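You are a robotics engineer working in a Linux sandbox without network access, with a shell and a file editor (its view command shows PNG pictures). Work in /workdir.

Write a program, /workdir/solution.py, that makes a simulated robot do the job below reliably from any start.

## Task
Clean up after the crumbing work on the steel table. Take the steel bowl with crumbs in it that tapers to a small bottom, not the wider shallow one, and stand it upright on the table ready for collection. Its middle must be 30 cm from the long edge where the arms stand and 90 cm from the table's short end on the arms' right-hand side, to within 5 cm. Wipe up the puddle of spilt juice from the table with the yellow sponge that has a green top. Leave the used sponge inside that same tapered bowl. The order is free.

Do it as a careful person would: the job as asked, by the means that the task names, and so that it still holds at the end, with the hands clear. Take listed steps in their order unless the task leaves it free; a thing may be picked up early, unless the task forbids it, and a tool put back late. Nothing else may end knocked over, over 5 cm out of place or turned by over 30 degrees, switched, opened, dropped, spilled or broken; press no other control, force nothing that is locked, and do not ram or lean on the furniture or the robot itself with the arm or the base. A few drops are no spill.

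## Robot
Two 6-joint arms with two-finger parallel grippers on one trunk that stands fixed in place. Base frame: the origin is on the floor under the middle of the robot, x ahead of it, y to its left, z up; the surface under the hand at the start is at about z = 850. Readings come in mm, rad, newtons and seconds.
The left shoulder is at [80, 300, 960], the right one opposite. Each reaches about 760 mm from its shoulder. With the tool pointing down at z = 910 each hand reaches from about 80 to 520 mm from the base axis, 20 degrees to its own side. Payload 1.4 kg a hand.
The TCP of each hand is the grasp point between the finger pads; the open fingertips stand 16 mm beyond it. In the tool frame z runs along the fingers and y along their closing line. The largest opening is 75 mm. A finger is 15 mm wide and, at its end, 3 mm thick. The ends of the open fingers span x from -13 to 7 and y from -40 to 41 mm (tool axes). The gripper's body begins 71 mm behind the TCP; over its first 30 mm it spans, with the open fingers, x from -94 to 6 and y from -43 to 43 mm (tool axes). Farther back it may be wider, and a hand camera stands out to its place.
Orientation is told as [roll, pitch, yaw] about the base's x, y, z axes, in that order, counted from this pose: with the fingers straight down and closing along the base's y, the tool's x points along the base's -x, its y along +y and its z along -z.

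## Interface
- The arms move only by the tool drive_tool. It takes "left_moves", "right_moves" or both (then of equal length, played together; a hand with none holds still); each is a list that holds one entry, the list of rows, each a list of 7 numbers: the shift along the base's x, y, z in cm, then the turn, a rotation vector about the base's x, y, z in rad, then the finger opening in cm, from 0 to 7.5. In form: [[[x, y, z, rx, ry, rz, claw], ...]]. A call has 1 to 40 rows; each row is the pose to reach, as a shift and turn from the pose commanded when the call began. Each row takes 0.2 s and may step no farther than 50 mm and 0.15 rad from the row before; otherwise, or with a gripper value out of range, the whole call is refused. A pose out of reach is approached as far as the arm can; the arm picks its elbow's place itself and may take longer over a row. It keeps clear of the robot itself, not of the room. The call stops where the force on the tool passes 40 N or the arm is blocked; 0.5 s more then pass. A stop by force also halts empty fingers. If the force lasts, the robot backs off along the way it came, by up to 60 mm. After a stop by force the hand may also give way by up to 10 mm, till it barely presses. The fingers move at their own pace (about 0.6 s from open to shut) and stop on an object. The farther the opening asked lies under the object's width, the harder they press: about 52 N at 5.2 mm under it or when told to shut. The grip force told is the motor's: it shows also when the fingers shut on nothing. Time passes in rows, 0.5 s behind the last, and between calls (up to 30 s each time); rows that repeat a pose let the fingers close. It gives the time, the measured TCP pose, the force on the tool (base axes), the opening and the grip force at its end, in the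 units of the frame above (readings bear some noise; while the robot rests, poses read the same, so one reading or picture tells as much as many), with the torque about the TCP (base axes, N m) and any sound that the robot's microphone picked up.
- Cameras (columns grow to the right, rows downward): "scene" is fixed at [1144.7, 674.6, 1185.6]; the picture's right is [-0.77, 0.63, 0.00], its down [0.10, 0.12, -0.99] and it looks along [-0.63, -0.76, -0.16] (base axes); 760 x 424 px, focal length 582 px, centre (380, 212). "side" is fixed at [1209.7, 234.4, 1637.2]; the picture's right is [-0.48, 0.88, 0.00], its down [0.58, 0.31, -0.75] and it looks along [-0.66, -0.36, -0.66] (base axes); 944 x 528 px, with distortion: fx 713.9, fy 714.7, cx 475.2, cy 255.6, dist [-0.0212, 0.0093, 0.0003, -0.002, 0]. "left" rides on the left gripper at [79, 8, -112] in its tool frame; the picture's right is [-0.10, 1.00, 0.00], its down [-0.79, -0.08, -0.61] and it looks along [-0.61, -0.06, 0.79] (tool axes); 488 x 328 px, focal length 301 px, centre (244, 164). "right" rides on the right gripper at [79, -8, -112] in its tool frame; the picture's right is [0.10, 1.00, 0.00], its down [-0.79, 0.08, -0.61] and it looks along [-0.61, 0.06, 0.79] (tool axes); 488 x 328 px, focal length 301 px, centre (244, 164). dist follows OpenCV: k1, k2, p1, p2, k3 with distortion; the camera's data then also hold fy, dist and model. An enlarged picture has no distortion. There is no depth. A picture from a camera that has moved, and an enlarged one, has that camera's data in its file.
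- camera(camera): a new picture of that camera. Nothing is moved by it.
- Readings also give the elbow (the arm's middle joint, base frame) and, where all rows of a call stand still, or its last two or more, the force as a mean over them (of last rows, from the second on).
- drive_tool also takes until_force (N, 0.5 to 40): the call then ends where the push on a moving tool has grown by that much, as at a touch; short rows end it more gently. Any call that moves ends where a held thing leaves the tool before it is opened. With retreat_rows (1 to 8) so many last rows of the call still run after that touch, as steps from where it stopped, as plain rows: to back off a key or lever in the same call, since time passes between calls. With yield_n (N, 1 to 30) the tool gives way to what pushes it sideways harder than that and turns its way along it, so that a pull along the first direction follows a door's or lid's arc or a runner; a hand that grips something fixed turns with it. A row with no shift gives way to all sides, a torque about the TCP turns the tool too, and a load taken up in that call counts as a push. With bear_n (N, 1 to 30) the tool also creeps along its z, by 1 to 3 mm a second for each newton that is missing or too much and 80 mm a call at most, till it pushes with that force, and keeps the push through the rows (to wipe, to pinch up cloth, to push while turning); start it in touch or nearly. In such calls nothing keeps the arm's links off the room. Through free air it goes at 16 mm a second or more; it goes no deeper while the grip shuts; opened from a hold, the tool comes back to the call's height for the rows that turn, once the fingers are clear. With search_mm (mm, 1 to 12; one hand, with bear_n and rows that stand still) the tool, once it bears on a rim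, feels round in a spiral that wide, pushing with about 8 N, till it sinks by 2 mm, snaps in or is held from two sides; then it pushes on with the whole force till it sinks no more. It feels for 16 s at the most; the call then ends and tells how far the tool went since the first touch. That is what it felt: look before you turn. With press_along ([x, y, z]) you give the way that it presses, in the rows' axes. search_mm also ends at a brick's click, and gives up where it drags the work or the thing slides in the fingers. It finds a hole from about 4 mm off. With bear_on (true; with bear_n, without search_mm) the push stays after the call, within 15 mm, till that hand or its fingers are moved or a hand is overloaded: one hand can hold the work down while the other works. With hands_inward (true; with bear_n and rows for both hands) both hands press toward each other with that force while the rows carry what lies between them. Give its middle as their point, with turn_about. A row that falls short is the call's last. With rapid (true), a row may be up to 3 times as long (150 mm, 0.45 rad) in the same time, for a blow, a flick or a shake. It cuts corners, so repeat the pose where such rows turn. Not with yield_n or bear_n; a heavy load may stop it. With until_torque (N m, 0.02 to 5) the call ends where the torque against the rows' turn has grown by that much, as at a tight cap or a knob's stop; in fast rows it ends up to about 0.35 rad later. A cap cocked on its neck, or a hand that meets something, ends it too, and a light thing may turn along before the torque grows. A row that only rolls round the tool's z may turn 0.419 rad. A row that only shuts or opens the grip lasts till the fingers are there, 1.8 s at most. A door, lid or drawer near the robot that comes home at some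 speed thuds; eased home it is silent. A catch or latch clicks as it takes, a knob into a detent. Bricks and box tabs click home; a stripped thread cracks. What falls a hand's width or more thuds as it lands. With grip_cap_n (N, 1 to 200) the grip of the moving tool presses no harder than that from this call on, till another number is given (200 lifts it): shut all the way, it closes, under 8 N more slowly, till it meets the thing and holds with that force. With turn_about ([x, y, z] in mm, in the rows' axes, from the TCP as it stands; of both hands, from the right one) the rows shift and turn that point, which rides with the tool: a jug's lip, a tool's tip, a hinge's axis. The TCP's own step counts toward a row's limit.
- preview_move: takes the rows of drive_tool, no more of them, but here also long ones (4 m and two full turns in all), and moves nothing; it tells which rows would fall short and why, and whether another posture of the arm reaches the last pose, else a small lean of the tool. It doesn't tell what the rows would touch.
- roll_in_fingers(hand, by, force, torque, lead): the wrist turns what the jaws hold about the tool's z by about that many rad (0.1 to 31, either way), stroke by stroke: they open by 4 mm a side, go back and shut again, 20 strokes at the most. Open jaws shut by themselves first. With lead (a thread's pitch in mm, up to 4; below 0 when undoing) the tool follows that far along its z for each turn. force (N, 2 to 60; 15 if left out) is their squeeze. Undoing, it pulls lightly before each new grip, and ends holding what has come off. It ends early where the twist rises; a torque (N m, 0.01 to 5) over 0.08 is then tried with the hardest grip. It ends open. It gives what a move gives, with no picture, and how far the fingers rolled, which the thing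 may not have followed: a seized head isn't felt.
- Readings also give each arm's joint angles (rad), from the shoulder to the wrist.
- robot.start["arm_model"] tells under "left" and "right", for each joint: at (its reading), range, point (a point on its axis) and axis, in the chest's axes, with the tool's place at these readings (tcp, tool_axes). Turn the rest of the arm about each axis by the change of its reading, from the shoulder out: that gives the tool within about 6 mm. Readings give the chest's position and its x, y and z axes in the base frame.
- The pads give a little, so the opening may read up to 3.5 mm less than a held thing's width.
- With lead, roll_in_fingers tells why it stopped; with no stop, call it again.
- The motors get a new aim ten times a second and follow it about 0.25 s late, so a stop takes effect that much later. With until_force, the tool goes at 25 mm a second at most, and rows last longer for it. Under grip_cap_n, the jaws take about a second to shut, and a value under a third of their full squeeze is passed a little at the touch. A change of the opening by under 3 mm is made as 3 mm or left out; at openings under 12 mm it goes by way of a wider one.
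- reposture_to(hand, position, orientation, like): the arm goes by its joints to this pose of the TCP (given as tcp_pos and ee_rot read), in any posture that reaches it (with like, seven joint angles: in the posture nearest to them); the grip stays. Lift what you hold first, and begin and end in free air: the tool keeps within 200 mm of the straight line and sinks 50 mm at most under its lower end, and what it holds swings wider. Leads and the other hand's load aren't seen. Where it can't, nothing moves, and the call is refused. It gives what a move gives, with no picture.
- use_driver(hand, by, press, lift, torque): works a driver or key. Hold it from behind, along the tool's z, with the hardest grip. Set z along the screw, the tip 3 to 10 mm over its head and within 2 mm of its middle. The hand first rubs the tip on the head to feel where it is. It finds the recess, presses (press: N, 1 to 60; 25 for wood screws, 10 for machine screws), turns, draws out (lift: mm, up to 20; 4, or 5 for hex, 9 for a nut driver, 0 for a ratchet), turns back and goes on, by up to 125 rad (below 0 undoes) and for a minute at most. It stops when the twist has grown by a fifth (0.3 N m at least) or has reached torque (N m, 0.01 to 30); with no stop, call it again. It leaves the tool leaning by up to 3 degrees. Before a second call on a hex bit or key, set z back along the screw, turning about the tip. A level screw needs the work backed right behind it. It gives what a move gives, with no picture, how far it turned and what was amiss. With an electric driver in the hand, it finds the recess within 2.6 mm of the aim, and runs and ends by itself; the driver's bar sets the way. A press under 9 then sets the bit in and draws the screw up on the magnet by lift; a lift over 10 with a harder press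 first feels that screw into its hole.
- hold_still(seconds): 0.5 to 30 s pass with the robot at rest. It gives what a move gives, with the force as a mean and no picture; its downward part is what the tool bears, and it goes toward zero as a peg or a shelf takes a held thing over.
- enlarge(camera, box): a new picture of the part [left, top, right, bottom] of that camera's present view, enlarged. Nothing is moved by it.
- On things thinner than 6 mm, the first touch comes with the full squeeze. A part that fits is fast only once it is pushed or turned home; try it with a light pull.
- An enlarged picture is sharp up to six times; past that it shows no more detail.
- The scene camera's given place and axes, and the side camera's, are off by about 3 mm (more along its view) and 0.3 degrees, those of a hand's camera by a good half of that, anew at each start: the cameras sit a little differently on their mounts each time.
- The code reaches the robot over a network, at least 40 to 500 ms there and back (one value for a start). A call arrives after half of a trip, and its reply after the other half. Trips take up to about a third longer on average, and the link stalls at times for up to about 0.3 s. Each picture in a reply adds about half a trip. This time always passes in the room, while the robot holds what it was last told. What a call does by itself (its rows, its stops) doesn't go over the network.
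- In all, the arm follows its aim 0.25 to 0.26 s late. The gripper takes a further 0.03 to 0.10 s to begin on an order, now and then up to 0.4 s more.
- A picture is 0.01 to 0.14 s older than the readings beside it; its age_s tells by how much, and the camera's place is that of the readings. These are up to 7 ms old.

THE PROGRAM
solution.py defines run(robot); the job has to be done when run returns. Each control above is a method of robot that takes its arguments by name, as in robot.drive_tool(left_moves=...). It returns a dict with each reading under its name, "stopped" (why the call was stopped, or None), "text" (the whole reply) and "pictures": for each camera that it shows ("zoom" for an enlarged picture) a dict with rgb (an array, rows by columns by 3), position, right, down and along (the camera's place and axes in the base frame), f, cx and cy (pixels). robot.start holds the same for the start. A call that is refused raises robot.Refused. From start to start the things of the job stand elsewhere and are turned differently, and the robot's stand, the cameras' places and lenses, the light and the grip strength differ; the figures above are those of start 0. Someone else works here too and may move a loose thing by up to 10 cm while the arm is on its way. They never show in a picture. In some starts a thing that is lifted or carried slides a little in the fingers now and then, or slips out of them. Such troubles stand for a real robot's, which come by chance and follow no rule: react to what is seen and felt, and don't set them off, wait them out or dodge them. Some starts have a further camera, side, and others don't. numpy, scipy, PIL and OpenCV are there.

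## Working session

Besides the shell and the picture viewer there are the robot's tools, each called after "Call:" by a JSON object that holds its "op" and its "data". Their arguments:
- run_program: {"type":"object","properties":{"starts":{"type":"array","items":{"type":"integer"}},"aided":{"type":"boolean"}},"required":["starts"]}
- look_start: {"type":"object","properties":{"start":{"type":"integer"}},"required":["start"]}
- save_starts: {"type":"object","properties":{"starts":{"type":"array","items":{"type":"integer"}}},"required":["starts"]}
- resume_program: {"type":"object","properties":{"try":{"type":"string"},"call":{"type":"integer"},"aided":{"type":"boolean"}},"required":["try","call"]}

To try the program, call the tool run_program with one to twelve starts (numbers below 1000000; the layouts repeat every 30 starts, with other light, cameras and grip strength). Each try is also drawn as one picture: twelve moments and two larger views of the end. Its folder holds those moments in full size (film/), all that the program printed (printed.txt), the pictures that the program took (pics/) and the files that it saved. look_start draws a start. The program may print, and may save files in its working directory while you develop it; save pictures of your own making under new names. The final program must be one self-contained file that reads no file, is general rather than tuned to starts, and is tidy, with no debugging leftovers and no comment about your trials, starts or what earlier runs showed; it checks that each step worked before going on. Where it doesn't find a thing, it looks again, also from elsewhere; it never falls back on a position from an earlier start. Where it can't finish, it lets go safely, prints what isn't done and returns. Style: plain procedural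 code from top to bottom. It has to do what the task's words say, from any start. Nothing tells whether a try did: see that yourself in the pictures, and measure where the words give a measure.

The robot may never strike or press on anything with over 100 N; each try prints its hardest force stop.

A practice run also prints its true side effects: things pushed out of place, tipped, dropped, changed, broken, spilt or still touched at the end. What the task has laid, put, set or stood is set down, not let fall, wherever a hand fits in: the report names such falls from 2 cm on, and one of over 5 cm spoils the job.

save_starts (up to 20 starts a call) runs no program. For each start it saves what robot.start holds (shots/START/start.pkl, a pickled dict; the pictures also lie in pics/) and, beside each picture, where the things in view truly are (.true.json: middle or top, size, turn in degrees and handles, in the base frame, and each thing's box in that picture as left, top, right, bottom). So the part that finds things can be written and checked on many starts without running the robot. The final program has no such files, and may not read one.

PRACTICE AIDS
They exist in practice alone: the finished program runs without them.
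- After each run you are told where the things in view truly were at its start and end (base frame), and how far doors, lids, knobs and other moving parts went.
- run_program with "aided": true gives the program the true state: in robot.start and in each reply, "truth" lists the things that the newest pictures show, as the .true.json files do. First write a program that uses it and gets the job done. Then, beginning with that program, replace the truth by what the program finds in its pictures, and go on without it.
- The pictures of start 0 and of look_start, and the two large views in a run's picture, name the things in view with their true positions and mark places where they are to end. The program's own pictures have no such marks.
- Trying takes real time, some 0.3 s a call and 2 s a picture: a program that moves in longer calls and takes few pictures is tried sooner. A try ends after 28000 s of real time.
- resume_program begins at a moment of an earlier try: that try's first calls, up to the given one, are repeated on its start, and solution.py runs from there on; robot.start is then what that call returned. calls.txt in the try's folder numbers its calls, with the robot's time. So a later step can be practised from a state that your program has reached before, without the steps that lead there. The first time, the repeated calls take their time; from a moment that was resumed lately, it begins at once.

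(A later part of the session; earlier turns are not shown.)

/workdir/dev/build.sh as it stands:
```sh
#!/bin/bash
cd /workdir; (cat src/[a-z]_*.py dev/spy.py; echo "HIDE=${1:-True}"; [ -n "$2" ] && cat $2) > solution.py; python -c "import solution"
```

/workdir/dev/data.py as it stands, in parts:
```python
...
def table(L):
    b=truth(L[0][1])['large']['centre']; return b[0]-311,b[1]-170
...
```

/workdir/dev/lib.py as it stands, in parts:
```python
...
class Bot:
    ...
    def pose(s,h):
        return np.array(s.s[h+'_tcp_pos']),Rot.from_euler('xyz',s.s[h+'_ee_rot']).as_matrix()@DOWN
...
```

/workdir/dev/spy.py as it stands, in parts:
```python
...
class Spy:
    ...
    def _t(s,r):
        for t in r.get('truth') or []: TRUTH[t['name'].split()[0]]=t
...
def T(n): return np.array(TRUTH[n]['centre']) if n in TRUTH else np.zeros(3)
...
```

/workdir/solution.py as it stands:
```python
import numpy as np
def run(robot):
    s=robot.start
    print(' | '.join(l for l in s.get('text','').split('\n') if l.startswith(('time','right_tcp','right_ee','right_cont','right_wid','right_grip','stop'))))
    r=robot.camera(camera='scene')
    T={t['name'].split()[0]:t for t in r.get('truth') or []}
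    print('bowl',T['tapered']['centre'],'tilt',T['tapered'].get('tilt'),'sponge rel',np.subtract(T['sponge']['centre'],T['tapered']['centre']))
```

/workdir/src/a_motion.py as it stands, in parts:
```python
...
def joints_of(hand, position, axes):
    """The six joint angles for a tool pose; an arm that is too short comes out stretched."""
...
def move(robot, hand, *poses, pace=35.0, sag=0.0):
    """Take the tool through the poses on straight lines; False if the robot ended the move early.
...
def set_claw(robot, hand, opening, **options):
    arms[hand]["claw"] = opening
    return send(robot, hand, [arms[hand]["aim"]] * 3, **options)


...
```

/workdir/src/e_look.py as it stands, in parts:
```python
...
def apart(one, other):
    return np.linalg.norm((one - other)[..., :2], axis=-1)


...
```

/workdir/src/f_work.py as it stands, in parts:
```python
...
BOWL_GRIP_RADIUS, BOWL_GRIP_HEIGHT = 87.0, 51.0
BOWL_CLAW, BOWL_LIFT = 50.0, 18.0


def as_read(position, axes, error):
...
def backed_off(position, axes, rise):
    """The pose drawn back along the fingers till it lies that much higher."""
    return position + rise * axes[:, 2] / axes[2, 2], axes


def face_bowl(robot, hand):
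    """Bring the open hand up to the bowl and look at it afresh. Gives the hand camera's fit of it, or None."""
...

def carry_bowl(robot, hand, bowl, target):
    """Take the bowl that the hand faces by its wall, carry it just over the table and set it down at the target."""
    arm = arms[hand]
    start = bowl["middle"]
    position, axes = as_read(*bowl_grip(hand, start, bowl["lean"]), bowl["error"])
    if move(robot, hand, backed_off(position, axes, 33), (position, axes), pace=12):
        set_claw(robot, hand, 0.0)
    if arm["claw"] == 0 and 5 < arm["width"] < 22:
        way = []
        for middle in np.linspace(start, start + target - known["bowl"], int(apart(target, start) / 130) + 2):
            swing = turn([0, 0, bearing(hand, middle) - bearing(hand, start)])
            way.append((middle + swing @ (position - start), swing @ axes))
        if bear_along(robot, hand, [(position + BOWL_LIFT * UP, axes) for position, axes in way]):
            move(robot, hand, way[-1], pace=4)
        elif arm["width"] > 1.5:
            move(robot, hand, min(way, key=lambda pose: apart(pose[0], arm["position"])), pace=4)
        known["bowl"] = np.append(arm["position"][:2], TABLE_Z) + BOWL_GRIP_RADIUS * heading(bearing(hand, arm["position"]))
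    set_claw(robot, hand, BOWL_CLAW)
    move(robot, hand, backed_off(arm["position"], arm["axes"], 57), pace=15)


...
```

Call:
{"op": "resume_program", "data": {"try": "025_start600", "call": 86, "aided": true}}

```text
start 600: the program ran to its end; ended at 155 s after 1 calls; force stops 0; side effects: bowl is still touched; picture: runs/033_start600/film.png
truly, at the start (base frame, mm): tapered steel bowl middle [721.0, -169.0, 880.0], turned -132.0 degrees; steel table top [980.0, 100.0, 850.0], turned -90.0 degrees; sponge middle [431.0, 92.0, 866.0]; wiping rag middle [450.0, -670.0, 855.0], its own corners [[415.0, -742.0, 852.0], [386.0, -724.0, 851.0], [381.0, -699.0, 860.0], [459.0, -747.0, 851.0]], 30% lying open; large shallow steel bowl middle [691.0, -580.0, 875.0], turned -90.0 degrees
truly, at the end (base frame, mm): tapered steel bowl middle [607.0, -343.0, 888.0], turned -148.0 degrees; steel table top [980.0, 100.0, 850.0], turned -90.0 degrees; sponge middle [603.0, -343.0, 876.0]; large shallow steel bowl middle [691.0, -580.0, 875.0], turned -90.0 degrees; wiping rag middle [450.0, -670.0, 855.0], its own corners [[415.0, -742.0, 852.0], [386.0, -724.0, 851.0], [381.0, -699.0, 860.0], [459.0, -747.0, 851.0]], 30% lying open
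time: 154.5 | right_tcp_pos: [523.6, -322.0, 899.6] | right_ee_rot: [0.726, 0.022, -1.616] | right_contact_force: [-2.1, 0.2, -7.3] | right_width: 10.1 | right_gripper_force: 51.5
bowl [607.0, -343.0, 888.0] tilt 0 sponge rel [ -4.   0. -12.]
```

Call:
{"op": "resume_program", "data": {"try": "025_start607", "call": 79, "aided": true}}

```text
start 607: the program ran to its end; ended at 149 s after 1 calls; force stops 0; side effects: none; picture: runs/034_start607/film.png
truly, at the start (base frame, mm): tapered steel bowl middle [629.0, -196.0, 880.0], turned -6.0 degrees; steel table top [880.0, 100.0, 850.0], turned -90.0 degrees; sponge middle [315.0, -92.0, 866.0]; large shallow steel bowl middle [591.0, -580.0, 875.0], turned -90.0 degrees; wiping rag middle [350.0, -670.0, 855.0], its own corners [[315.0, -742.0, 852.0], [286.0, -724.0, 851.0], [281.0, -699.0, 860.0], [359.0, -747.0, 851.0]], 30% lying open
truly, at the end (base frame, mm): tapered steel bowl middle [609.0, -308.0, 880.0], turned -12.0 degrees; steel table top [880.0, 100.0, 850.0], turned -90.0 degrees; sponge middle [615.0, -311.0, 868.0]; large shallow steel bowl middle [591.0, -580.0, 875.0], turned -90.0 degrees; wiping rag middle [350.0, -670.0, 855.0], its own corners [[315.0, -742.0, 852.0], [286.0, -724.0, 851.0], [281.0, -699.0, 860.0], [359.0, -747.0, 851.0]], 30% lying open
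time: 148.7 | right_tcp_pos: [519.6, -300.3, 908.3] | right_ee_rot: [0.857, -0.016, -1.588] | right_contact_force: [-2.8, 0.3, 2.7] | right_width: 49.6 | right_gripper_force: 0.0
bowl [609.0, -308.0, 880.0] tilt 0 sponge rel [  6.  -3. -12.]
```

Call:
{"op": "resume_program", "data": {"try": "025_start607", "call": 80, "aided": true}}

```text
start 607: the program ran to its end; ended at 151 s after 1 calls; force stops 0; side effects: bowl is still touched; picture: runs/035_start607/film.png
truly, at the start (base frame, mm): tapered steel bowl middle [629.0, -196.0, 880.0], turned -6.0 degrees; steel table top [880.0, 100.0, 850.0], turned -90.0 degrees; sponge middle [315.0, -92.0, 866.0]; large shallow steel bowl middle [591.0, -580.0, 875.0], turned -90.0 degrees; wiping rag middle [350.0, -670.0, 855.0], its own corners [[315.0, -742.0, 852.0], [286.0, -724.0, 851.0], [281.0, -699.0, 860.0], [359.0, -747.0, 851.0]], 30% lying open
truly, at the end (base frame, mm): tapered steel bowl middle [611.0, -310.0, 885.0], turned -14.0 degrees; steel table top [880.0, 100.0, 850.0], turned -90.0 degrees; sponge middle [617.0, -313.0, 873.0]; large shallow steel bowl middle [591.0, -580.0, 875.0], turned -90.0 degrees; wiping rag middle [350.0, -670.0, 855.0], its own corners [[315.0, -742.0, 852.0], [286.0, -724.0, 851.0], [281.0, -699.0, 860.0], [359.0, -747.0, 851.0]], 30% lying open
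time: 150.3 | right_tcp_pos: [519.8, -299.9, 907.5] | right_ee_rot: [0.857, -0.016, -1.586] | right_contact_force: [-2.2, 0.4, 1.2] | right_width: 10.9 | right_gripper_force: 59.9
bowl [611.0, -310.0, 885.0] tilt 4 sponge rel [  6.  -3. -12.]
```

Call:
{"op": "resume_program", "data": {"try": "025_start607", "call": 82, "aided": true}}

```text
start 607: the program ran to its end; ended at 153 s after 1 calls; force stops 0; side effects: bowl is still touched; picture: runs/036_start607/film.png
truly, at the start (base frame, mm): tapered steel bowl middle [629.0, -196.0, 880.0], turned -6.0 degrees; steel table top [880.0, 100.0, 850.0], turned -90.0 degrees; sponge middle [315.0, -92.0, 866.0]; large shallow steel bowl middle [591.0, -580.0, 875.0], turned -90.0 degrees; wiping rag middle [350.0, -670.0, 855.0], its own corners [[315.0, -742.0, 852.0], [286.0, -724.0, 851.0], [281.0, -699.0, 860.0], [359.0, -747.0, 851.0]], 30% lying open
truly, at the end (base frame, mm): tapered steel bowl middle [599.0, -309.0, 881.0], turned -14.0 degrees; steel table top [880.0, 100.0, 850.0], turned -90.0 degrees; sponge middle [605.0, -312.0, 869.0]; large shallow steel bowl middle [591.0, -580.0, 875.0], turned -90.0 degrees; wiping rag middle [350.0, -670.0, 855.0], its own corners [[315.0, -742.0, 852.0], [286.0, -724.0, 851.0], [281.0, -699.0, 860.0], [359.0, -747.0, 851.0]], 30% lying open
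time: 152.6 | right_tcp_pos: [510.5, -299.6, 911.8] | right_ee_rot: [0.801, -0.016, -1.585] | right_contact_force: [0.2, 0.4, -6.2] | right_width: 10.8 | right_gripper_force: 59.9
bowl [599.0, -309.0, 881.0] tilt 1 sponge rel [  6.  -2. -12.]
```

Call:
{"op": "resume_program", "data": {"try": "025_start607", "call": 83, "aided": true}}

```text
start 607: the program ran to its end; ended at 154 s after 1 calls; force stops 0; side effects: bowl is still touched; picture: runs/037_start607/film.png
truly, at the start (base frame, mm): tapered steel bowl middle [629.0, -196.0, 880.0], turned -6.0 degrees; steel table top [880.0, 100.0, 850.0], turned -90.0 degrees; sponge middle [315.0, -92.0, 866.0]; large shallow steel bowl middle [591.0, -580.0, 875.0], turned -90.0 degrees; wiping rag middle [350.0, -670.0, 855.0], its own corners [[315.0, -742.0, 852.0], [286.0, -724.0, 851.0], [281.0, -699.0, 860.0], [359.0, -747.0, 851.0]], 30% lying open
truly, at the end (base frame, mm): tapered steel bowl middle [604.0, -308.0, 891.0], turned -14.0 degrees; steel table top [880.0, 100.0, 850.0], turned -90.0 degrees; sponge middle [610.0, -311.0, 879.0]; large shallow steel bowl middle [591.0, -580.0, 875.0], turned -90.0 degrees; wiping rag middle [350.0, -670.0, 855.0], its own corners [[315.0, -742.0, 852.0], [286.0, -724.0, 851.0], [281.0, -699.0, 860.0], [359.0, -747.0, 851.0]], 30% lying open
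time: 153.7 | right_tcp_pos: [514.4, -299.8, 919.4] | right_ee_rot: [0.833, -0.011, -1.588] | right_contact_force: [-0.7, 1.0, -5.2] | right_width: 10.8 | right_gripper_force: 59.9
bowl [604.0, -308.0, 891.0] tilt 2 sponge rel [  6.  -3. -12.]
```

```bash
cd /workdir; python - <<'E'
def rep(f, old, new):
    s=open(f).read(); assert s.count(old)==1,(f,old,s.count(old)); open(f,'w').write(s.replace(old,new))
rep('src/f_work.py','''BOWL_CLAW, BOWL_LIFT = 50.0, 18.0
''','''BOWL_CLAW, BOWL_LIFT = 50.0, 18.0
BOWL_SQUEEZE, BOWL_EASE = 200.0, 4.0
''')
rep('src/f_work.py','''def carry_bowl(robot, hand, bowl, target):
''','''def ease_down(robot, hand, position, axes):
    """Lower a bowl that has slid in the fingers, holding it so lightly that it rights itself on the table."""
    arm = arms[hand]
    set_claw(robot, hand, 0.0, grip_cap_n=BOWL_EASE)
    if arm["width"] > 1:
        arm["sag"] = joints_of(hand, *arm["aim"]) - joints_of(hand, arm["position"], arm["axes"])
        move(robot, hand, backed_off(position, axes, 10), pace=4)


def carry_bowl(robot, hand, bowl, target):
''')
rep('src/f_work.py','''        set_claw(robot, hand, 0.0)
    if arm["claw"] == 0''','''        set_claw(robot, hand, 0.0, grip_cap_n=BOWL_SQUEEZE)
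    if arm["claw"] == 0''')
rep('src/f_work.py','''        elif arm["width"] > 1.5:
            move(robot, hand, min(way, key=lambda pose: apart(pose[0], arm["position"])), pace=4)
''','''        else:
            ease_down(robot, hand, *min(way, key=lambda pose: apart(pose[0], arm["position"])))
''')
rep('src/f_work.py','''    set_claw(robot, hand, BOWL_CLAW)
''','''    set_claw(robot, hand, BOWL_CLAW, grip_cap_n=200)
''')
E
cat > dev/stress.py <<'E'
import os as _os
_clean,_send=clean_up,send
CAPS=[200,30]
STRESS={'on':False}
def _peek(robot,hand,tag):
    r=robot._r.enlarge(camera='scene',box=[0,0,*fixed_views['scene']['rgb'].shape[1::-1]]) if False else robot._r.camera(camera='scene')
    robot._t(r); a=arms[hand]; L=robot.last
    print(f"   P {robot.n} {tag:11s} {hand[0]} tcp{a['position']} lean{np.degrees(np.arccos(-a['axes'][2,2])):.0f} w{a['width']} g{L[hand+'_gripper_force']} F{np.array(L[hand+'_contact_force'])} | bowl z{T('tapered')[2]:.0f} tilt{TRUTH['tapered'].get('tilt')} sp{T('sponge')-T('tapered')}")
def send(robot,hand,aims,**k):
    r=_send(robot,hand,aims,**k)
    f=_sy._getframe(1); n=[]
    while f: n.append(f.f_code.co_name); f=f.f_back
    if STRESS['on'] and 'carry_bowl' in n:
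        tag='ease' if 'ease_down' in n else 'bear' if 'bear_along' in n else 'claw' if 'set_claw' in n else 'move'
        if tag!='move' or arms[hand]['claw']==0: _peek(robot,hand,tag)
    return r
def clean_up(robot):
    global BOWL_SQUEEZE
    _sb=globals()['stand_bowl']
    def sb(robot,hand):
        global BOWL_SQUEEZE
        STRESS['on']=True
        a=np.array([590.,-330,850]); b=np.array([560.,0,850])
        for k in range(NCARRY):
            BOWL_SQUEEZE=CAPS[k//2%len(CAPS)]; print('CARRY',k,'cap',BOWL_SQUEEZE)
            bowl=face_bowl(robot,'right')
            if bowl: carry_bowl(robot,'right',bowl,a if apart(known['bowl'],a)>apart(known['bowl'],b) else b)
        STRESS['on']=False; BOWL_SQUEEZE=200
        globals()['stand_bowl']=_sb; _sb(robot,hand)
    globals()['stand_bowl']=sb
    _clean(robot)
NCARRY=8
E
dev/build.sh False dev/stress.py
```

```text
(no output)
```

Call:
{"op": "run_program", "data": {"starts": [600,607,187,139], "aided": true}}

```text
start 600: the program ran to its end; ended at 367 s after 285 calls; force stops 0; side effects: none; picture: runs/038_start600/film.png
truly, at the start (base frame, mm): tapered steel bowl middle [721.0, -169.0, 880.0], turned -132.0 degrees; steel table top [980.0, 100.0, 850.0], turned -90.0 degrees; sponge middle [431.0, 92.0, 866.0]; wiping rag middle [450.0, -670.0, 855.0], its own corners [[415.0, -742.0, 852.0], [386.0, -724.0, 851.0], [381.0, -699.0, 860.0], [459.0, -747.0, 851.0]], 30% lying open; large shallow steel bowl middle [691.0, -580.0, 875.0], turned -90.0 degrees
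truly, at the end (base frame, mm): tapered steel bowl middle [683.0, 150.0, 880.0], turned -105.0 degrees; steel table top [980.0, 100.0, 850.0], turned -90.0 degrees; sponge middle [691.0, 152.0, 869.0]; wiping rag middle [450.0, -670.0, 855.0], its own corners [[415.0, -742.0, 852.0], [386.0, -724.0, 851.0], [381.0, -699.0, 860.0], [459.0, -747.0, 851.0]], 30% lying open
The job is done. cpu 37s stops 0

start 607: the program ran to its end; ended at 393 s after 303 calls; force stops 0; side effects: none; picture: runs/038_start607/film.png
truly, at the start (base frame, mm): tapered steel bowl middle [629.0, -196.0, 880.0], turned -6.0 degrees; steel table top [880.0, 100.0, 850.0], turned -90.0 degrees; sponge middle [315.0, -92.0, 866.0]; large shallow steel bowl middle [591.0, -580.0, 875.0], turned -90.0 degrees; wiping rag middle [350.0, -670.0, 855.0], its own corners [[315.0, -742.0, 852.0], [286.0, -724.0, 851.0], [281.0, -699.0, 860.0], [359.0, -747.0, 851.0]], 30% lying open
truly, at the end (base frame, mm): tapered steel bowl middle [583.0, 127.0, 880.0], turned 36.0 degrees; steel table top [880.0, 100.0, 850.0], turned -90.0 degrees; sponge middle [590.0, 128.0, 869.0]; wiping rag middle [350.0, -670.0, 855.0], its own corners [[315.0, -742.0, 852.0], [286.0, -724.0, 851.0], [281.0, -699.0, 860.0], [359.0, -747.0, 851.0]], 30% lying open; large shallow steel bowl middle [591.0, -580.0, 875.0], turned -90.0 degrees
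The job is done. cpu 38s stops 3

start 187: the program ran to its end; ended at 362 s after 283 calls; force stops 0; side effects: none; picture: runs/038_start187/film.png
truly, at the start (base frame, mm): tapered steel bowl middle [629.0, -196.0, 880.0], turned -6.0 degrees; steel table top [880.0, 100.0, 850.0], turned -90.0 degrees; sponge middle [315.0, -92.0, 866.0]; large shallow steel bowl middle [591.0, -580.0, 875.0], turned -90.0 degrees; wiping rag middle [350.0, -670.0, 855.0], its own corners [[315.0, -742.0, 852.0], [286.0, -724.0, 851.0], [281.0, -699.0, 860.0], [359.0, -747.0, 851.0]], 30% lying open
truly, at the end (base frame, mm): tapered steel bowl middle [581.0, 132.0, 880.0], turned 11.0 degrees; steel table top [880.0, 100.0, 850.0], turned -90.0 degrees; sponge middle [587.0, 127.0, 869.0]; wiping rag middle [350.0, -670.0, 855.0], its own corners [[315.0, -742.0, 852.0], [286.0, -724.0, 851.0], [281.0, -699.0, 860.0], [359.0, -747.0, 851.0]], 30% lying open; large shallow steel bowl middle [591.0, -580.0, 875.0], turned -90.0 degrees
The job is done. cpu 34s stops 0

start 139: the program ran to its end; ended at 360 s after 290 calls; force stops 0; side effects: none; picture: runs/038_start139/film.png
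truly, at the start (base frame, mm): tapered steel bowl middle [651.0, -230.0, 880.0], turned -30.0 degrees; steel table top [930.0, 50.0, 850.0], turned -90.0 degrees; sponge middle [404.0, -160.0, 866.0]; large shallow steel bowl middle [641.0, -630.0, 875.0], turned -90.0 degrees; wiping rag middle [400.0, -720.0, 855.0], its own corners [[365.0, -792.0, 852.0], [336.0, -774.0, 851.0], [331.0, -749.0, 860.0], [409.0, -797.0, 851.0]], 30% lying open
truly, at the end (base frame, mm): tapered steel bowl middle [631.0, 81.0, 880.0], turned -40.0 degrees; steel table top [930.0, 50.0, 850.0], turned -90.0 degrees; sponge middle [637.0, 90.0, 869.0]; wiping rag middle [400.0, -720.0, 855.0], its own corners [[365.0, -792.0, 852.0], [336.0, -774.0, 851.0], [331.0, -749.0, 860.0], [409.0, -797.0, 851.0]], 30% lying open; large shallow steel bowl middle [641.0, -630.0, 875.0], turned -90.0 degrees
The job is done. cpu 38s stops 1
```

```bash
cd /workdir; for s in 600 607; do echo == $s; grep -E '^CARRY|   P |   !' runs/038_start$s/trace.txt | sed 's/  */ /g' | cut -c1-135; done
```

```text
== 600
CARRY 0 cap 200
 P 83 claw r tcp[ 443.3 -353.7 884.4] lean43 w10.1 g52.3 F[-3. 0.5 1.3] | bowl z885 tilt5 sp[ 0. -10. -12.]
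 P 84 bear r tcp[ 430.3 -350.2 888.2] lean39 w10.1 g51.9 F[ 0.2 -0.4 -5.6] | bowl z881 tilt1 sp[ -1. -10. -12.]
 P 85 bear r tcp[ 431.9 -350.7 889.4] lean40 w10.1 g52.2 F[-1.4 1. -6.2] | bowl z882 tilt1 sp[ 0. -10. -12.]
 P 86 bear r tcp[ 450. -356.1 912.4] lean45 w10.1 g52.1 F[-2.4 1. -5.4] | bowl z915 tilt6 sp[ 1. -10. -11.]
 P 87 bear r tcp[ 451.2 -247.6 903.4] lean44 w10.1 g51.8 F[-4.3 -1.6 -3.3] | bowl z903 tilt4 sp[ 3. -9. -12.]
 P 88 bear r tcp[ 465.9 -143.8 903. ] lean44 w10.1 g51.7 F[-3.8 -1.5 -2.6] | bowl z904 tilt5 sp[ 5. -9. -12.]
 P 89 bear r tcp[479.7 -29.9 907.4] lean44 w10.1 g52.3 F[-6. -2.6 -2.1] | bowl z902 tilt3 sp[ 5. -8. -12.]
 P 90 move r tcp[478.2 -32.9 890.3] lean44 w9.7 g51.8 F[-5.4 -3. 4.5] | bowl z881 tilt1 sp[ 5. -8. -12.]
 P 91 claw r tcp[479.6 -32. 889.9] lean44 w49.7 g0.1 F[-0.9 -0.3 3.5] | bowl z880 tilt0 sp[ 6. -7. -12.]
CARRY 1 cap 200
 P 97 claw r tcp[480.8 -28.6 884.8] lean43 w10.1 g52.0 F[-3.3 -1.7 0.3] | bowl z885 tilt4 sp[ 8. -5. -12.]
 P 98 bear r tcp[472. -32.6 887.9] lean40 w10.1 g52.0 F[-0.6 -0.8 -4.2] | bowl z882 tilt1 sp[ 8. -4. -12.]
 P 99 bear r tcp[473.7 -32.5 890.2] lean41 w10.1 g51.6 F[ 0.6 0.7 -5.7] | bowl z883 tilt1 sp[ 7. -4. -12.]
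 P 100 bear r tcp[483.8 -27.1 908.9] lean45 w10.1 g52.1 F[ 1.2 0.5 -4.6] | bowl z909 tilt5 sp[ 8. -4. -12.]
 P 101 bear r tcp[ 489.1 -127.5 909.6] lean45 w10.1 g52.4 F[ 7.9 3. -3.1] | bowl z906 tilt4 sp[ 6. -6. -12.]
 P 102 bear r tcp[ 495.6 -223.5 907.6] lean44 w9.7 g51.7 F[ 3.4 0. -3. ] | bowl z902 tilt3 sp[ 3. -7. -12.]
 P 103 bear r tcp[ 507.2 -319.2 905.5] lean44 w9.7 g51.8 F[-4.9 0.9 -2.9] | bowl z899 tilt2 sp[ 2. -7. -12.]
 P 104 move r tcp[ 504.4 -319.2 888.3] lean43 w9.7 g52.4 F[-1. -0.3 3.5] | bowl z883 tilt2 sp[ 2. -7. -12.]
 P 105 claw r tcp[ 505.4 -319.9 885.6] lean43 w49.7 g0.2 F[ 0. -0.3 1.2] | bowl z880 tilt0 sp[ 5. -7. -12.]
CARRY 2 cap 30
 P 111 claw r tcp[ 508.7 -315.7 886.2] lean44 w10.4 g27.8 F[-3.3 0.2 0.9] | bowl z884 tilt4 sp[ 6. -6. -11.]
 P 112 bear r tcp[ 495.1 -314.5 890.2] lean40 w10.4 g27.9 F[-0.8 0. -6.7] | bowl z881 tilt0 sp[ 4. -6. -12.]
 P 113 bear r tcp[ 503.5 -314.8 899.3] lean42 w10.4 g28.0 F[-2.3 -0.7 -4.7] | bowl z894 tilt2 sp[ 6. -6. -12.]
 P 114 bear r tcp[ 508.7 -316. 905.5] lean44 w10.4 g28.3 F[ 3.7 -0.5 -3.4] | bowl z903 tilt4 sp[ 6. -6. -12.]
 P 115 bear r tcp[ 500.7 -224.6 908.8] lean45 w10.4 g28.1 F[ 1.5 -0.8 -3.3] | bowl z908 tilt5 sp[ 7. -5. -12.]
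 P 116 bear r tcp[ 487.3 -129. 905.9] lean44 w10.4 g28.4 F[-5.6 -1.9 -0.8] | bowl z903 tilt4 sp[ 7. -3. -12.]
 P 117 bear r tcp[483.3 -34.4 905.6] lean44 w10.4 g28.3 F[-7. -3.5 -2.5] | bowl z903 tilt4 sp[ 8. -2. -12.]
 P 118 move r tcp[481. -36.3 887.1] lean43 w10.4 g27.5 F[-2.3 -1.3 2.5] | bowl z884 tilt3 sp[ 8. -1. -12.]
 P 119 claw r tcp[482.5 -35. 885.9] lean44 w50.4 g0.0 F[ 0.3 -0.6 2.3] | bowl z880 tilt0 sp[ 7. -2. -12.]
CARRY 3 cap 30
 P 125 claw r tcp[489.1 -34.1 883.8] lean44 w10.4 g26.9 F[-3.2 -1.7 1.7] | bowl z885 tilt5 sp[ 8. 2. -11.]
 P 126 bear r tcp[480.2 -39.7 887. ] lean41 w10.4 g27.1 F[-4. -1.6 -3.8] | bowl z882 tilt1 sp[ 7. 1. -12.]
 P 127 bear r tcp[482.7 -38.1 894.5] lean42 w10.4 g27.4 F[ 3.7 1.3 -4.5] | bowl z891 tilt2 sp[ 8. 1. -12.]
 P 128 bear r tcp[486.6 -35. 902. ] lean43 w10.4 g27.4 F[ 5.7 2.9 -4.5] | bowl z903 tilt4 sp[ 8. 2. -12.]
 P 129 bear r tcp[ 506.4 -127.1 930.5] lean50 w7.6 g39.4 F[-0.1 0.9 -2.3] | bowl z893 tilt12 sp[ 10. 5. -11.]
 P 130 ease r tcp[ 506.4 -127.1 930.6] lean50 w7.6 g38.9 F[ 2.7 1.3 -1.2] | bowl z893 tilt13 sp[ 10. 5. -11.]
 P 131 ease r tcp[ 503.1 -129.3 924.2] lean51 w7.6 g40.2 F[0.4 1.2 3.6] | bowl z891 tilt11 sp[ 10. 6. -11.]
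 P 132 claw r tcp[ 483.1 -134.8 894.9] lean44 w50.4 g0.0 F[-0.9 0.5 1. ] | bowl z880 tilt0 sp[ 7. 5. -11.]
CARRY 4 cap 200
 P 138 claw r tcp[ 500.1 -121. 883.4] lean43 w10.4 g51.9 F[-3. -2.4 0.5] | bowl z886 tilt5 sp[ 8. 5. -12.]
 P 139 bear r tcp[ 491.4 -124.2 886.6] lean40 w10.4 g51.8 F[-0.3 0.2 -4.3] | bowl z882 tilt2 sp[ 7. 5. -11.]
 P 140 bear r tcp[ 497.8 -123.2 898.1] lean42 w10.4 g52.3 F[-0.2 0.4 -2.5] | bowl z898 tilt4 sp[ 7. 5. -12.]
 P 141 bear r tcp[ 506.6 -118.6 914.8] lean46 w18.0 g1.0 F[ 0. -0.1 -3.5] | bowl z887 tilt7 sp[ 6. 4. -12.]
 P 142 ease r tcp[ 507.4 -118.2 916.1] lean46 w10.1 g7.7 F[-0.9 -0.1 -2.1] | bowl z888 tilt7 sp[ 5. 4. -13.]
 P 143 ease r tcp[ 498. -124.8 902.9] lean45 w10.8 g5.7 F[ 1.6 1.3 -0.6] | bowl z883 tilt2 sp[ 6. 4. -12.]
 P 144 claw r tcp[ 497.3 -124.9 902.4] lean45 w50.0 g0.1 F[ 1.4 0.7 -0.5] | bowl z880 tilt0 sp[ 7. 5. -12.]
CARRY 5 cap 200
 P 150 claw r tcp[ 506.4 -117. 882.8] lean43 w10.4 g52.4 F[-1.7 -1. 1.1] | bowl z886 tilt6 sp[ 7. 6. -11.]
 P 151 bear r tcp[ 495.6 -121.7 886. ] lean40 w10.4 g51.6 F[-0.1 0.2 -5.7] | bowl z883 tilt3 sp[ 6. 6. -12.]
 P 152 bear r tcp[ 499.3 -120.9 891.3] lean41 w10.4 g52.1 F[ 0.6 -1. -6.9] | bowl z891 tilt4 sp[ 7. 5. -12.]
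 P 153 bear r tcp[ 508.1 -118.2 905.5] lean44 w10.4 g51.8 F[-2.7 0.5 -5.2] | bowl z909 tilt6 sp[ 7. 5. -11.]
 P 154 bear r tcp[ 507.8 -217.8 908.8] lean45 w10.1 g51.6 F[ 4.2 1.2 -2.7] | bowl z911 tilt6 sp[ 7. 4. -11.]
 P 155 bear r tcp[ 505.6 -315. 906.4] lean45 w10.1 g52.7 F[-2.8 1.1 -2.8] | bowl z909 tilt6 sp[ 7. 2. -11.]
 P 156 move r tcp[ 503.1 -314.5 884.6] lean43 w10.1 g52.0 F[-2. 0.8 2.7] | bowl z886 tilt5 sp[ 7. 2. -12.]
 P 157 claw r tcp[ 503.6 -314.5 885.4] lean43 w50.0 g0.0 F[-0.5 0.7 2.6] | bowl z880 tilt0 sp[ 6. 3. -12.]
CARRY 6 cap 30
 P 163 claw r tcp[ 505.7 -306.8 888.4] lean44 w11.2 g24.4 F[-2.3 0.4 0.8] | bowl z883 tilt2 sp[ 7. 3. -12.]
 P 164 bear r tcp[ 495.1 -306.4 893.2] lean41 w11.2 g24.9 F[-1.1 0. -2.1] | bowl z881 tilt1 sp[ 7. 3. -12.]
 P 165 bear r tcp[ 497.3 -305.9 898.3] lean41 w11.2 g30.9 F[ 0.3 -0.6 -4.9] | bowl z887 tilt0 sp[ 7. 4. -12.]
 P 166 bear r tcp[ 503.4 -306.7 906.6] lean43 w11.2 g30.9 F[-2. 0.3 -5.1] | bowl z900 tilt2 sp[ 7. 3. -12.]
 P 167 bear r tcp[ 495.2 -216.4 909.9] lean44 w10.8 g29.1 F[-5.4 0.4 -2.7] | bowl z900 tilt1 sp[ 5. 4. -12.]
 P 168 bear r tcp[ 484.7 -126.6 906.2] lean44 w10.8 g28.8 F[-3.1 -1.7 -2. ] | bowl z894 tilt0 sp[ 4. 5. -12.]
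 P 169 bear r tcp[483.1 -30.6 908.7] lean44 w10.8 g29.7 F[-4.7 -2.3 -3.1] | bowl z898 tilt1 sp[ 4. 5. -12.]
 P 170 move r tcp[480.1 -31.4 891. ] lean44 w10.8 g29.5 F[-1.3 -1. 3.9] | bowl z882 tilt1 sp[ 4. 6. -12.]
 P 171 claw r tcp[480.2 -31.8 891. ] lean44 w49.7 g0.0 F[-0.8 -1. 2.8] | bowl z880 tilt0 sp[ 3. 7. -12.]
CARRY 7 cap 30
 P 177 claw r tcp[485.4 -28. 885.8] lean44 w10.8 g26.5 F[-3.4 -1.2 1.7] | bowl z885 tilt4 sp[ 5. 7. -12.]
 P 178 bear r tcp[479.4 -32.7 888.7] lean41 w10.8 g26.5 F[ 1.6 0.5 -4.4] | bowl z882 tilt1 sp[ 5. 7. -12.]
 P 179 bear r tcp[480.5 -30.4 895.2] lean42 w10.8 g26.7 F[ 0.1 -0.7 -5.4] | bowl z889 tilt2 sp[ 4. 7. -12.]
 P 180 bear r tcp[485.5 -28.7 903.8] lean43 w10.8 g26.7 F[-1.5 -0.7 -4.6] | bowl z901 tilt4 sp[ 5. 7. -12.]
 P 181 bear r tcp[ 492.5 -127.4 907.9] lean44 w10.8 g26.5 F[ 4.6 1.9 -2.4] | bowl z907 tilt5 sp[ 6. 6. -11.]
 P 182 bear r tcp[ 499. -224.9 909. ] lean45 w10.8 g26.9 F[ 1.7 0.8 -2.1] | bowl z910 tilt5 sp[ 7. 5. -12.]
 P 183 bear r tcp[ 505.2 -320.8 903.4] lean44 w10.8 g26.6 F[-3.3 1.3 -2.2] | bowl z903 tilt4 sp[ 9. 3. -12.]
 P 184 move r tcp[ 504.1 -318.2 885.3] lean44 w10.8 g26.3 F[-1.3 0.3 1. ] | bowl z885 tilt4 sp[ 8. 2. -11.]
 P 185 claw r tcp[ 504.1 -318. 885.1] lean44 w50.0 g0.0 F[-1.5 0.6 2.7] | bowl z880 tilt0 sp[ 7. 3. -12.]
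== 607
CARRY 0 cap 200
 P 80 claw r tcp[ 518.3 -303.3 910.5] lean49 w10.7 g60.6 F[-2.3 -0.1 1.2] | bowl z882 tilt1 sp[ 7. -4. -12.]
 P 81 bear r tcp[ 509.9 -304.1 915.2] lean47 w10.7 g59.9 F[ 1.7 0.9 -7. ] | bowl z882 tilt1 sp[ 6. -4. -12.]
 P 82 bear r tcp[ 510.8 -302.3 917.6] lean46 w10.7 g60.3 F[-2.2 0.2 -6.6] | bowl z882 tilt2 sp[ 6. -4. -12.]
 P 83 bear r tcp[ 511.3 -305.1 918. ] lean47 w10.7 g60.1 F[ 2.2 -0.5 -2.7] | bowl z883 tilt2 sp[ 6. -4. -12.]
 P 84 bear r tcp[ 519.4 -304.4 927.5] lean50 w10.7 g60.2 F[ 2.4 -0.9 -6.1] | bowl z896 tilt1 sp[ 6. -4. -12.]
 P 85 bear r tcp[ 501.1 -218. 927.7] lean49 w10.7 g60.1 F[ 0.6 -1.8 -4. ] | bowl z896 tilt1 sp[ 7. -3. -12.]
 P 86 bear r tcp[ 489.2 -131.2 926.2] lean49 w10.7 g59.8 F[-7.6 -1.8 -3.1] | bowl z895 tilt1 sp[ 7. -2. -12.]
 P 87 bear r tcp[479.5 -35.9 932.6] lean50 w10.7 g59.9 F[-4.3 -2.3 -3. ] | bowl z902 tilt2 sp[ 8. 0. -12.]
 P 88 move r tcp[477.5 -40.7 911.4] lean49 w10.7 g59.9 F[-0.8 0.1 4.5] | bowl z881 tilt1 sp[ 7. 0. -11.]
 P 89 claw r tcp[478.7 -40.2 908.9] lean49 w49.6 g0.1 F[-0.5 0.4 2.4] | bowl z880 tilt0 sp[ 8. 0. -12.]
CARRY 1 cap 200
 P 95 claw r tcp[479.4 -39.4 907. ] lean50 w10.9 g60.0 F[-1.3 -1. 1.5] | bowl z886 tilt5 sp[ 8. 1. -12.]
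 P 96 bear r tcp[472.2 -43.2 909.6] lean47 w10.9 g59.8 F[-3.4 -1. -4.4] | bowl z882 tilt2 sp[ 8. 1. -12.]
 P 97 bear r tcp[472.8 -40.8 915.1] lean48 w10.9 g59.8 F[ 5.1 1.9 -4. ] | bowl z888 tilt2 sp[ 8. 0. -12.]
 P 98 bear r tcp[475.5 -41.6 920.8] lean49 w10.9 g60.0 F[-0.2 0.9 -5.3] | bowl z896 tilt4 sp[ 8. 0. -11.]
 P 99 bear r tcp[478.3 -37.8 932.1] lean52 w10.9 g60.0 F[ 4.5 2.1 -6.7] | bowl z910 tilt6 sp[ 8. 1. -11.]
 P 100 bear r tcp[ 480.1 -132.7 928.9] lean51 w10.9 g60.2 F[ 4.8 1.6 -4. ] | bowl z907 tilt5 sp[ 8. -1. -12.]
 P 101 bear r tcp[ 491.4 -224.2 926.4] lean51 w10.7 g60.4 F[ 2.7 0.2 -3. ] | bowl z901 tilt4 sp[ 7. -2. -12.]
 P 102 bear r tcp[ 496.7 -312. 923.5] lean50 w10.7 g60.0 F[-3.6 1.5 -2.8] | bowl z897 tilt3 sp[ 7. -4. -12.]
 P 103 move r tcp[ 496.2 -312.8 908. ] lean50 w10.7 g60.3 F[-5. 0.3 4. ] | bowl z884 tilt3 sp[ 7. -3. -12.]
 P 104 claw r tcp[ 497.1 -312.5 906.4] lean50 w49.6 g0.0 F[-1. -0.7 2. ] | bowl z880 tilt0 sp[ 8. -2. -11.]
CARRY 2 cap 30
 P 110 claw r tcp[ 500.2 -316. 907.4] lean49 w11.4 g26.9 F[-2.4 0. 0. ] | bowl z884 tilt3 sp[ 8. -3. -11.]
 P 111 bear r tcp[ 489.4 -315.8 911.1] lean46 w11.4 g26.9 F[ 5. 0.6 -4.4] | bowl z881 tilt0 sp[ 7. -4. -12.]
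 P 112 bear r tcp[ 493.5 -315.5 916.5] lean47 w11.4 g26.4 F[-0.6 0.4 -5.6] | bowl z888 tilt1 sp[ 8. -3. -12.]
 P 113 bear r tcp[ 498.1 -314.9 928.4] lean50 w11.4 g26.8 F[ 2.3 0.4 -6.1] | bowl z903 tilt3 sp[ 8. -3. -12.]
 P 114 bear r tcp[ 488.4 -224.1 926.8] lean50 w11.4 g26.7 F[-3.1 0. -1.1] | bowl z902 tilt4 sp[ 9. -1. -11.]
 P 115 bear r tcp[ 482.4 -131.3 926.6] lean50 w11.4 g26.4 F[-5.5 -1.8 -2.6] | bowl z901 tilt3 sp[ 9. 0. -11.]
 P 116 bear r tcp[477.7 -42.9 924. ] lean49 w11.4 g26.8 F[-5.9 -2.2 -1.6] | bowl z898 tilt3 sp[ 9. 2. -12.]
 P 117 move r tcp[477.2 -40.8 908.8] lean49 w11.4 g26.1 F[-0.4 0.5 4.7] | bowl z883 tilt3 sp[ 9. 2. -11.]
 P 118 claw r tcp[477.1 -39.9 908. ] lean49 w50.4 g0.0 F[-1.1 -0.5 3.6] | bowl z880 tilt0 sp[ 9. 3. -11.]
CARRY 3 cap 30
 P 124 claw r tcp[478.6 -41.5 906.5] lean50 w11.5 g26.4 F[-2.7 -1.9 -0.3] | bowl z886 tilt6 sp[ 9. 3. -11.]
 P 125 bear r tcp[470.2 -46. 909.2] lean47 w11.5 g26.3 F[-2.2 -0.7 -4.7] | bowl z883 tilt2 sp[ 8. 3. -12.]
 P 126 bear r tcp[472.1 -45. 911.8] lean48 w11.5 g26.1 F[-0.9 -1.6 -6.4] | bowl z885 tilt3 sp[ 8. 3. -11.]
 P 127 bear r tcp[480.4 -40.9 927.2] lean51 w11.5 g25.9 F[-0.8 -0.1 -5.4] | bowl z905 tilt6 sp[ 9. 3. -11.]
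 ! 128 drive_tool move<bear_along<carry_bowl stopped in row 5 (right hand): the held thing left the tool; the commanded pose is now the
 P 128 bear r tcp[ 507.6 -114.8 976.8] lean62 w2.9 g54.4 F[ 1.3 1.6 -0.9] | bowl z900 tilt21 sp[ 2. 3. -15.]
 P 129 ease r tcp[ 502.1 -116.3 967.1] lean60 w4.5 g7.5 F[0.7 0.1 1.4] | bowl z896 tilt16 sp[ 3. 3. -14.]
 ! 130 drive_tool move<ease_down<carry_bowl stopped in row 12 (right hand): the held thing left the tool; the commanded pose is now the
 P 130 ease r tcp[ 474.7 -133.1 925.6] lean51 w0.0 g15.9 F[0.8 1.8 1.1] | bowl z880 tilt0 sp[ 6. 5. -11.]
 P 131 claw r tcp[ 474.6 -132.8 925.7] lean51 w49.6 g0.0 F[-0.5 -0.2 0.1] | bowl z880 tilt0 sp[ 6. 5. -11.]
CARRY 4 cap 200
 P 141 claw r tcp[489.5 -79.9 904.6] lean50 w10.9 g60.2 F[-3.3 -2.6 1.6] | bowl z886 tilt6 sp[ 8. 2. -11.]
 P 142 bear r tcp[481. -83.2 907.5] lean47 w10.9 g60.0 F[ 1.1 -0.6 -2.7] | bowl z883 tilt2 sp[ 7. 1. -12.]
 P 143 bear r tcp[483.8 -82.8 914.4] lean48 w10.9 g60.3 F[ 1. 0.3 -5.1] | bowl z890 tilt3 sp[ 8. 2. -11.]
 P 144 bear r tcp[491.5 -78.7 926.6] lean51 w10.9 g59.9 F[ 1.4 -0.5 -2.7] | bowl z908 tilt6 sp[ 8. 2. -11.]
 P 145 bear r tcp[ 492.5 -159.7 928.3] lean51 w10.9 g59.9 F[ 4.6 0.6 -2.2] | bowl z910 tilt6 sp[ 8. 0. -12.]
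 P 146 bear r tcp[ 498.2 -240.8 924.6] lean50 w10.9 g59.9 F[ 5.1 1. -2.7] | bowl z906 tilt6 sp[ 9. -1. -12.]
 P 147 bear r tcp[ 500.9 -312.8 924.2] lean50 w10.9 g59.4 F[-2.8 1.4 -2.8] | bowl z905 tilt6 sp[ 8. -2. -11.]
 P 148 move r tcp[ 498.4 -313.5 904. ] lean50 w10.9 g60.3 F[-1.8 1.7 2.5] | bowl z886 tilt5 sp[ 7. -2. -12.]
 P 149 claw r tcp[ 498.9 -313.7 904.5] lean50 w49.9 g0.0 F[-2.3 1.3 2.8] | bowl z880 tilt0 sp[ 8. -1. -11.]
CARRY 5 cap 200
 P 155 claw r tcp[ 498.9 -314.9 906. ] lean49 w11.1 g59.7 F[-3.4 -0.3 0.8] | bowl z885 tilt5 sp[ 9. -1. -11.]
 P 156 bear r tcp[ 489.2 -314.4 908.8] lean46 w11.1 g60.2 F[ 1. -1. -6.] | bowl z882 tilt1 sp[ 8. -2. -12.]
 P 157 bear r tcp[ 489.8 -313.6 911.5] lean46 w11.1 g60.5 F[ 0.9 -0.8 -7.3] | bowl z883 tilt1 sp[ 8. -2. -12.]
 P 158 bear r tcp[ 498.2 -315.5 927.2] lean50 w11.1 g59.8 F[-0.5 0.8 -6.1] | bowl z904 tilt4 sp[ 8. -1. -12.]
 P 159 bear r tcp[ 490.1 -223.2 924.5] lean49 w11.1 g59.7 F[-4.9 -1.2 -1.7] | bowl z902 tilt4 sp[ 8. 0. -11.]
 P 160 bear r tcp[ 482.9 -134.2 925.7] lean49 w11.1 g60.2 F[-3.2 -2.1 -3.8] | bowl z902 tilt4 sp[ 8. 1. -11.]
 P 161 bear r tcp[477.3 -39.5 924.7] lean49 w11.1 g59.8 F[-6.4 -4.7 -2.9] | bowl z901 tilt4 sp[ 8. 3. -12.]
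 P 162 move r tcp[476.5 -41.7 906.9] lean49 w11.1 g60.0 F[-1.8 -0.2 4. ] | bowl z884 tilt4 sp[ 8. 5. -11.]
 P 163 claw r tcp[476.5 -40.9 907.1] lean49 w50.1 g0.1 F[-2.4 -0.7 3.2] | bowl z880 tilt0 sp[ 7. 5. -11.]
CARRY 6 cap 30
 P 169 claw r tcp[477.3 -41.3 906.2] lean50 w11.5 g26.0 F[-0.9 -1.3 1.8] | bowl z886 tilt6 sp[ 8. 4. -11.]
 P 170 bear r tcp[469.8 -46.2 909.3] lean47 w11.5 g26.5 F[ 2.5 0.9 -4. ] | bowl z883 tilt2 sp[ 7. 4. -12.]
 P 171 bear r tcp[470.1 -45. 910. ] lean47 w11.5 g26.7 F[ 4.7 1.2 -3.8] | bowl z883 tilt3 sp[ 7. 4. -12.]
 P 172 bear r tcp[479.8 -42.4 927.3] lean51 w11.5 g26.1 F[ 1.5 1. -3.6] | bowl z907 tilt6 sp[ 8. 5. -11.]
 ! 173 drive_tool move<bear_along<carry_bowl stopped in row 6 (right hand): the held thing left the tool; the commanded pose is now the
 P 173 bear r tcp[ 498.9 -116.6 972.7] lean60 w5.2 g24.7 F[ 0.3 0. -1.3] | bowl z899 tilt19 sp[ 6. 10. -12.]
 P 174 ease r tcp[ 502.9 -114.4 981.6] lean62 w4.0 g7.7 F[-1.4 -0.7 -0.2] | bowl z902 tilt23 sp[ 5. 9. -13.]
 P 175 ease r tcp[ 474.7 -134.7 925.8] lean53 w10.2 g5.1 F[-0.9 1.1 2.3] | bowl z880 tilt0 sp[ 8. 11. -8.]
 P 176 claw r tcp[ 470.9 -137. 918.6] lean51 w50.2 g0.1 F[-0.4 -0.2 1.3] | bowl z880 tilt0 sp[ 8. 11. -8.]
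CARRY 7 cap 30
 P 186 claw r tcp[481.2 -98.6 904.4] lean50 w11.5 g26.3 F[-1.8 -0.8 2.2] | bowl z887 tilt6 sp[ 6. 6. -12.]
 P 187 bear r tcp[ 470.3 -101.8 907.4] lean46 w11.4 g26.6 F[ 4.1 1.8 -2. ] | bowl z883 tilt3 sp[ 5. 6. -12.]
 P 188 bear r tcp[ 471.3 -103. 908.5] lean47 w11.4 g26.6 F[ 2.2 1.8 -4.8] | bowl z883 tilt3 sp[ 5. 7. -11.]
 P 189 bear r tcp[478.2 -99.5 919.1] lean49 w11.4 g26.6 F[ 4.4 1.8 -6.2] | bowl z900 tilt6 sp[ 6. 7. -12.]
 P 190 bear r tcp[480.3 -97.8 927.2] lean51 w11.4 g26.6 F[ 2.5 0.6 -4.2] | bowl z910 tilt7 sp[ 6. 7. -11.]
 P 191 bear r tcp[ 489.2 -207. 928.8] lean51 w11.4 g26.2 F[ 3.3 1.3 -3.1] | bowl z908 tilt6 sp[ 7. 4. -11.]
 P 192 bear r tcp[ 499.9 -316.4 926.3] lean50 w11.2 g25.9 F[-3.6 1.2 -3.2] | bowl z906 tilt6 sp[ 7. 2. -12.]
 P 193 move r tcp[ 498.4 -314.8 905.1] lean50 w11.2 g26.1 F[-3. 1.1 4. ] | bowl z886 tilt6 sp[ 5. 2. -12.]
 P 194 claw r tcp[ 498.5 -315. 905.3] lean50 w50.2 g0.1 F[-0.3 -0.2 2.8] | bowl z880 tilt0 sp[ 6. 3. -12.]
```

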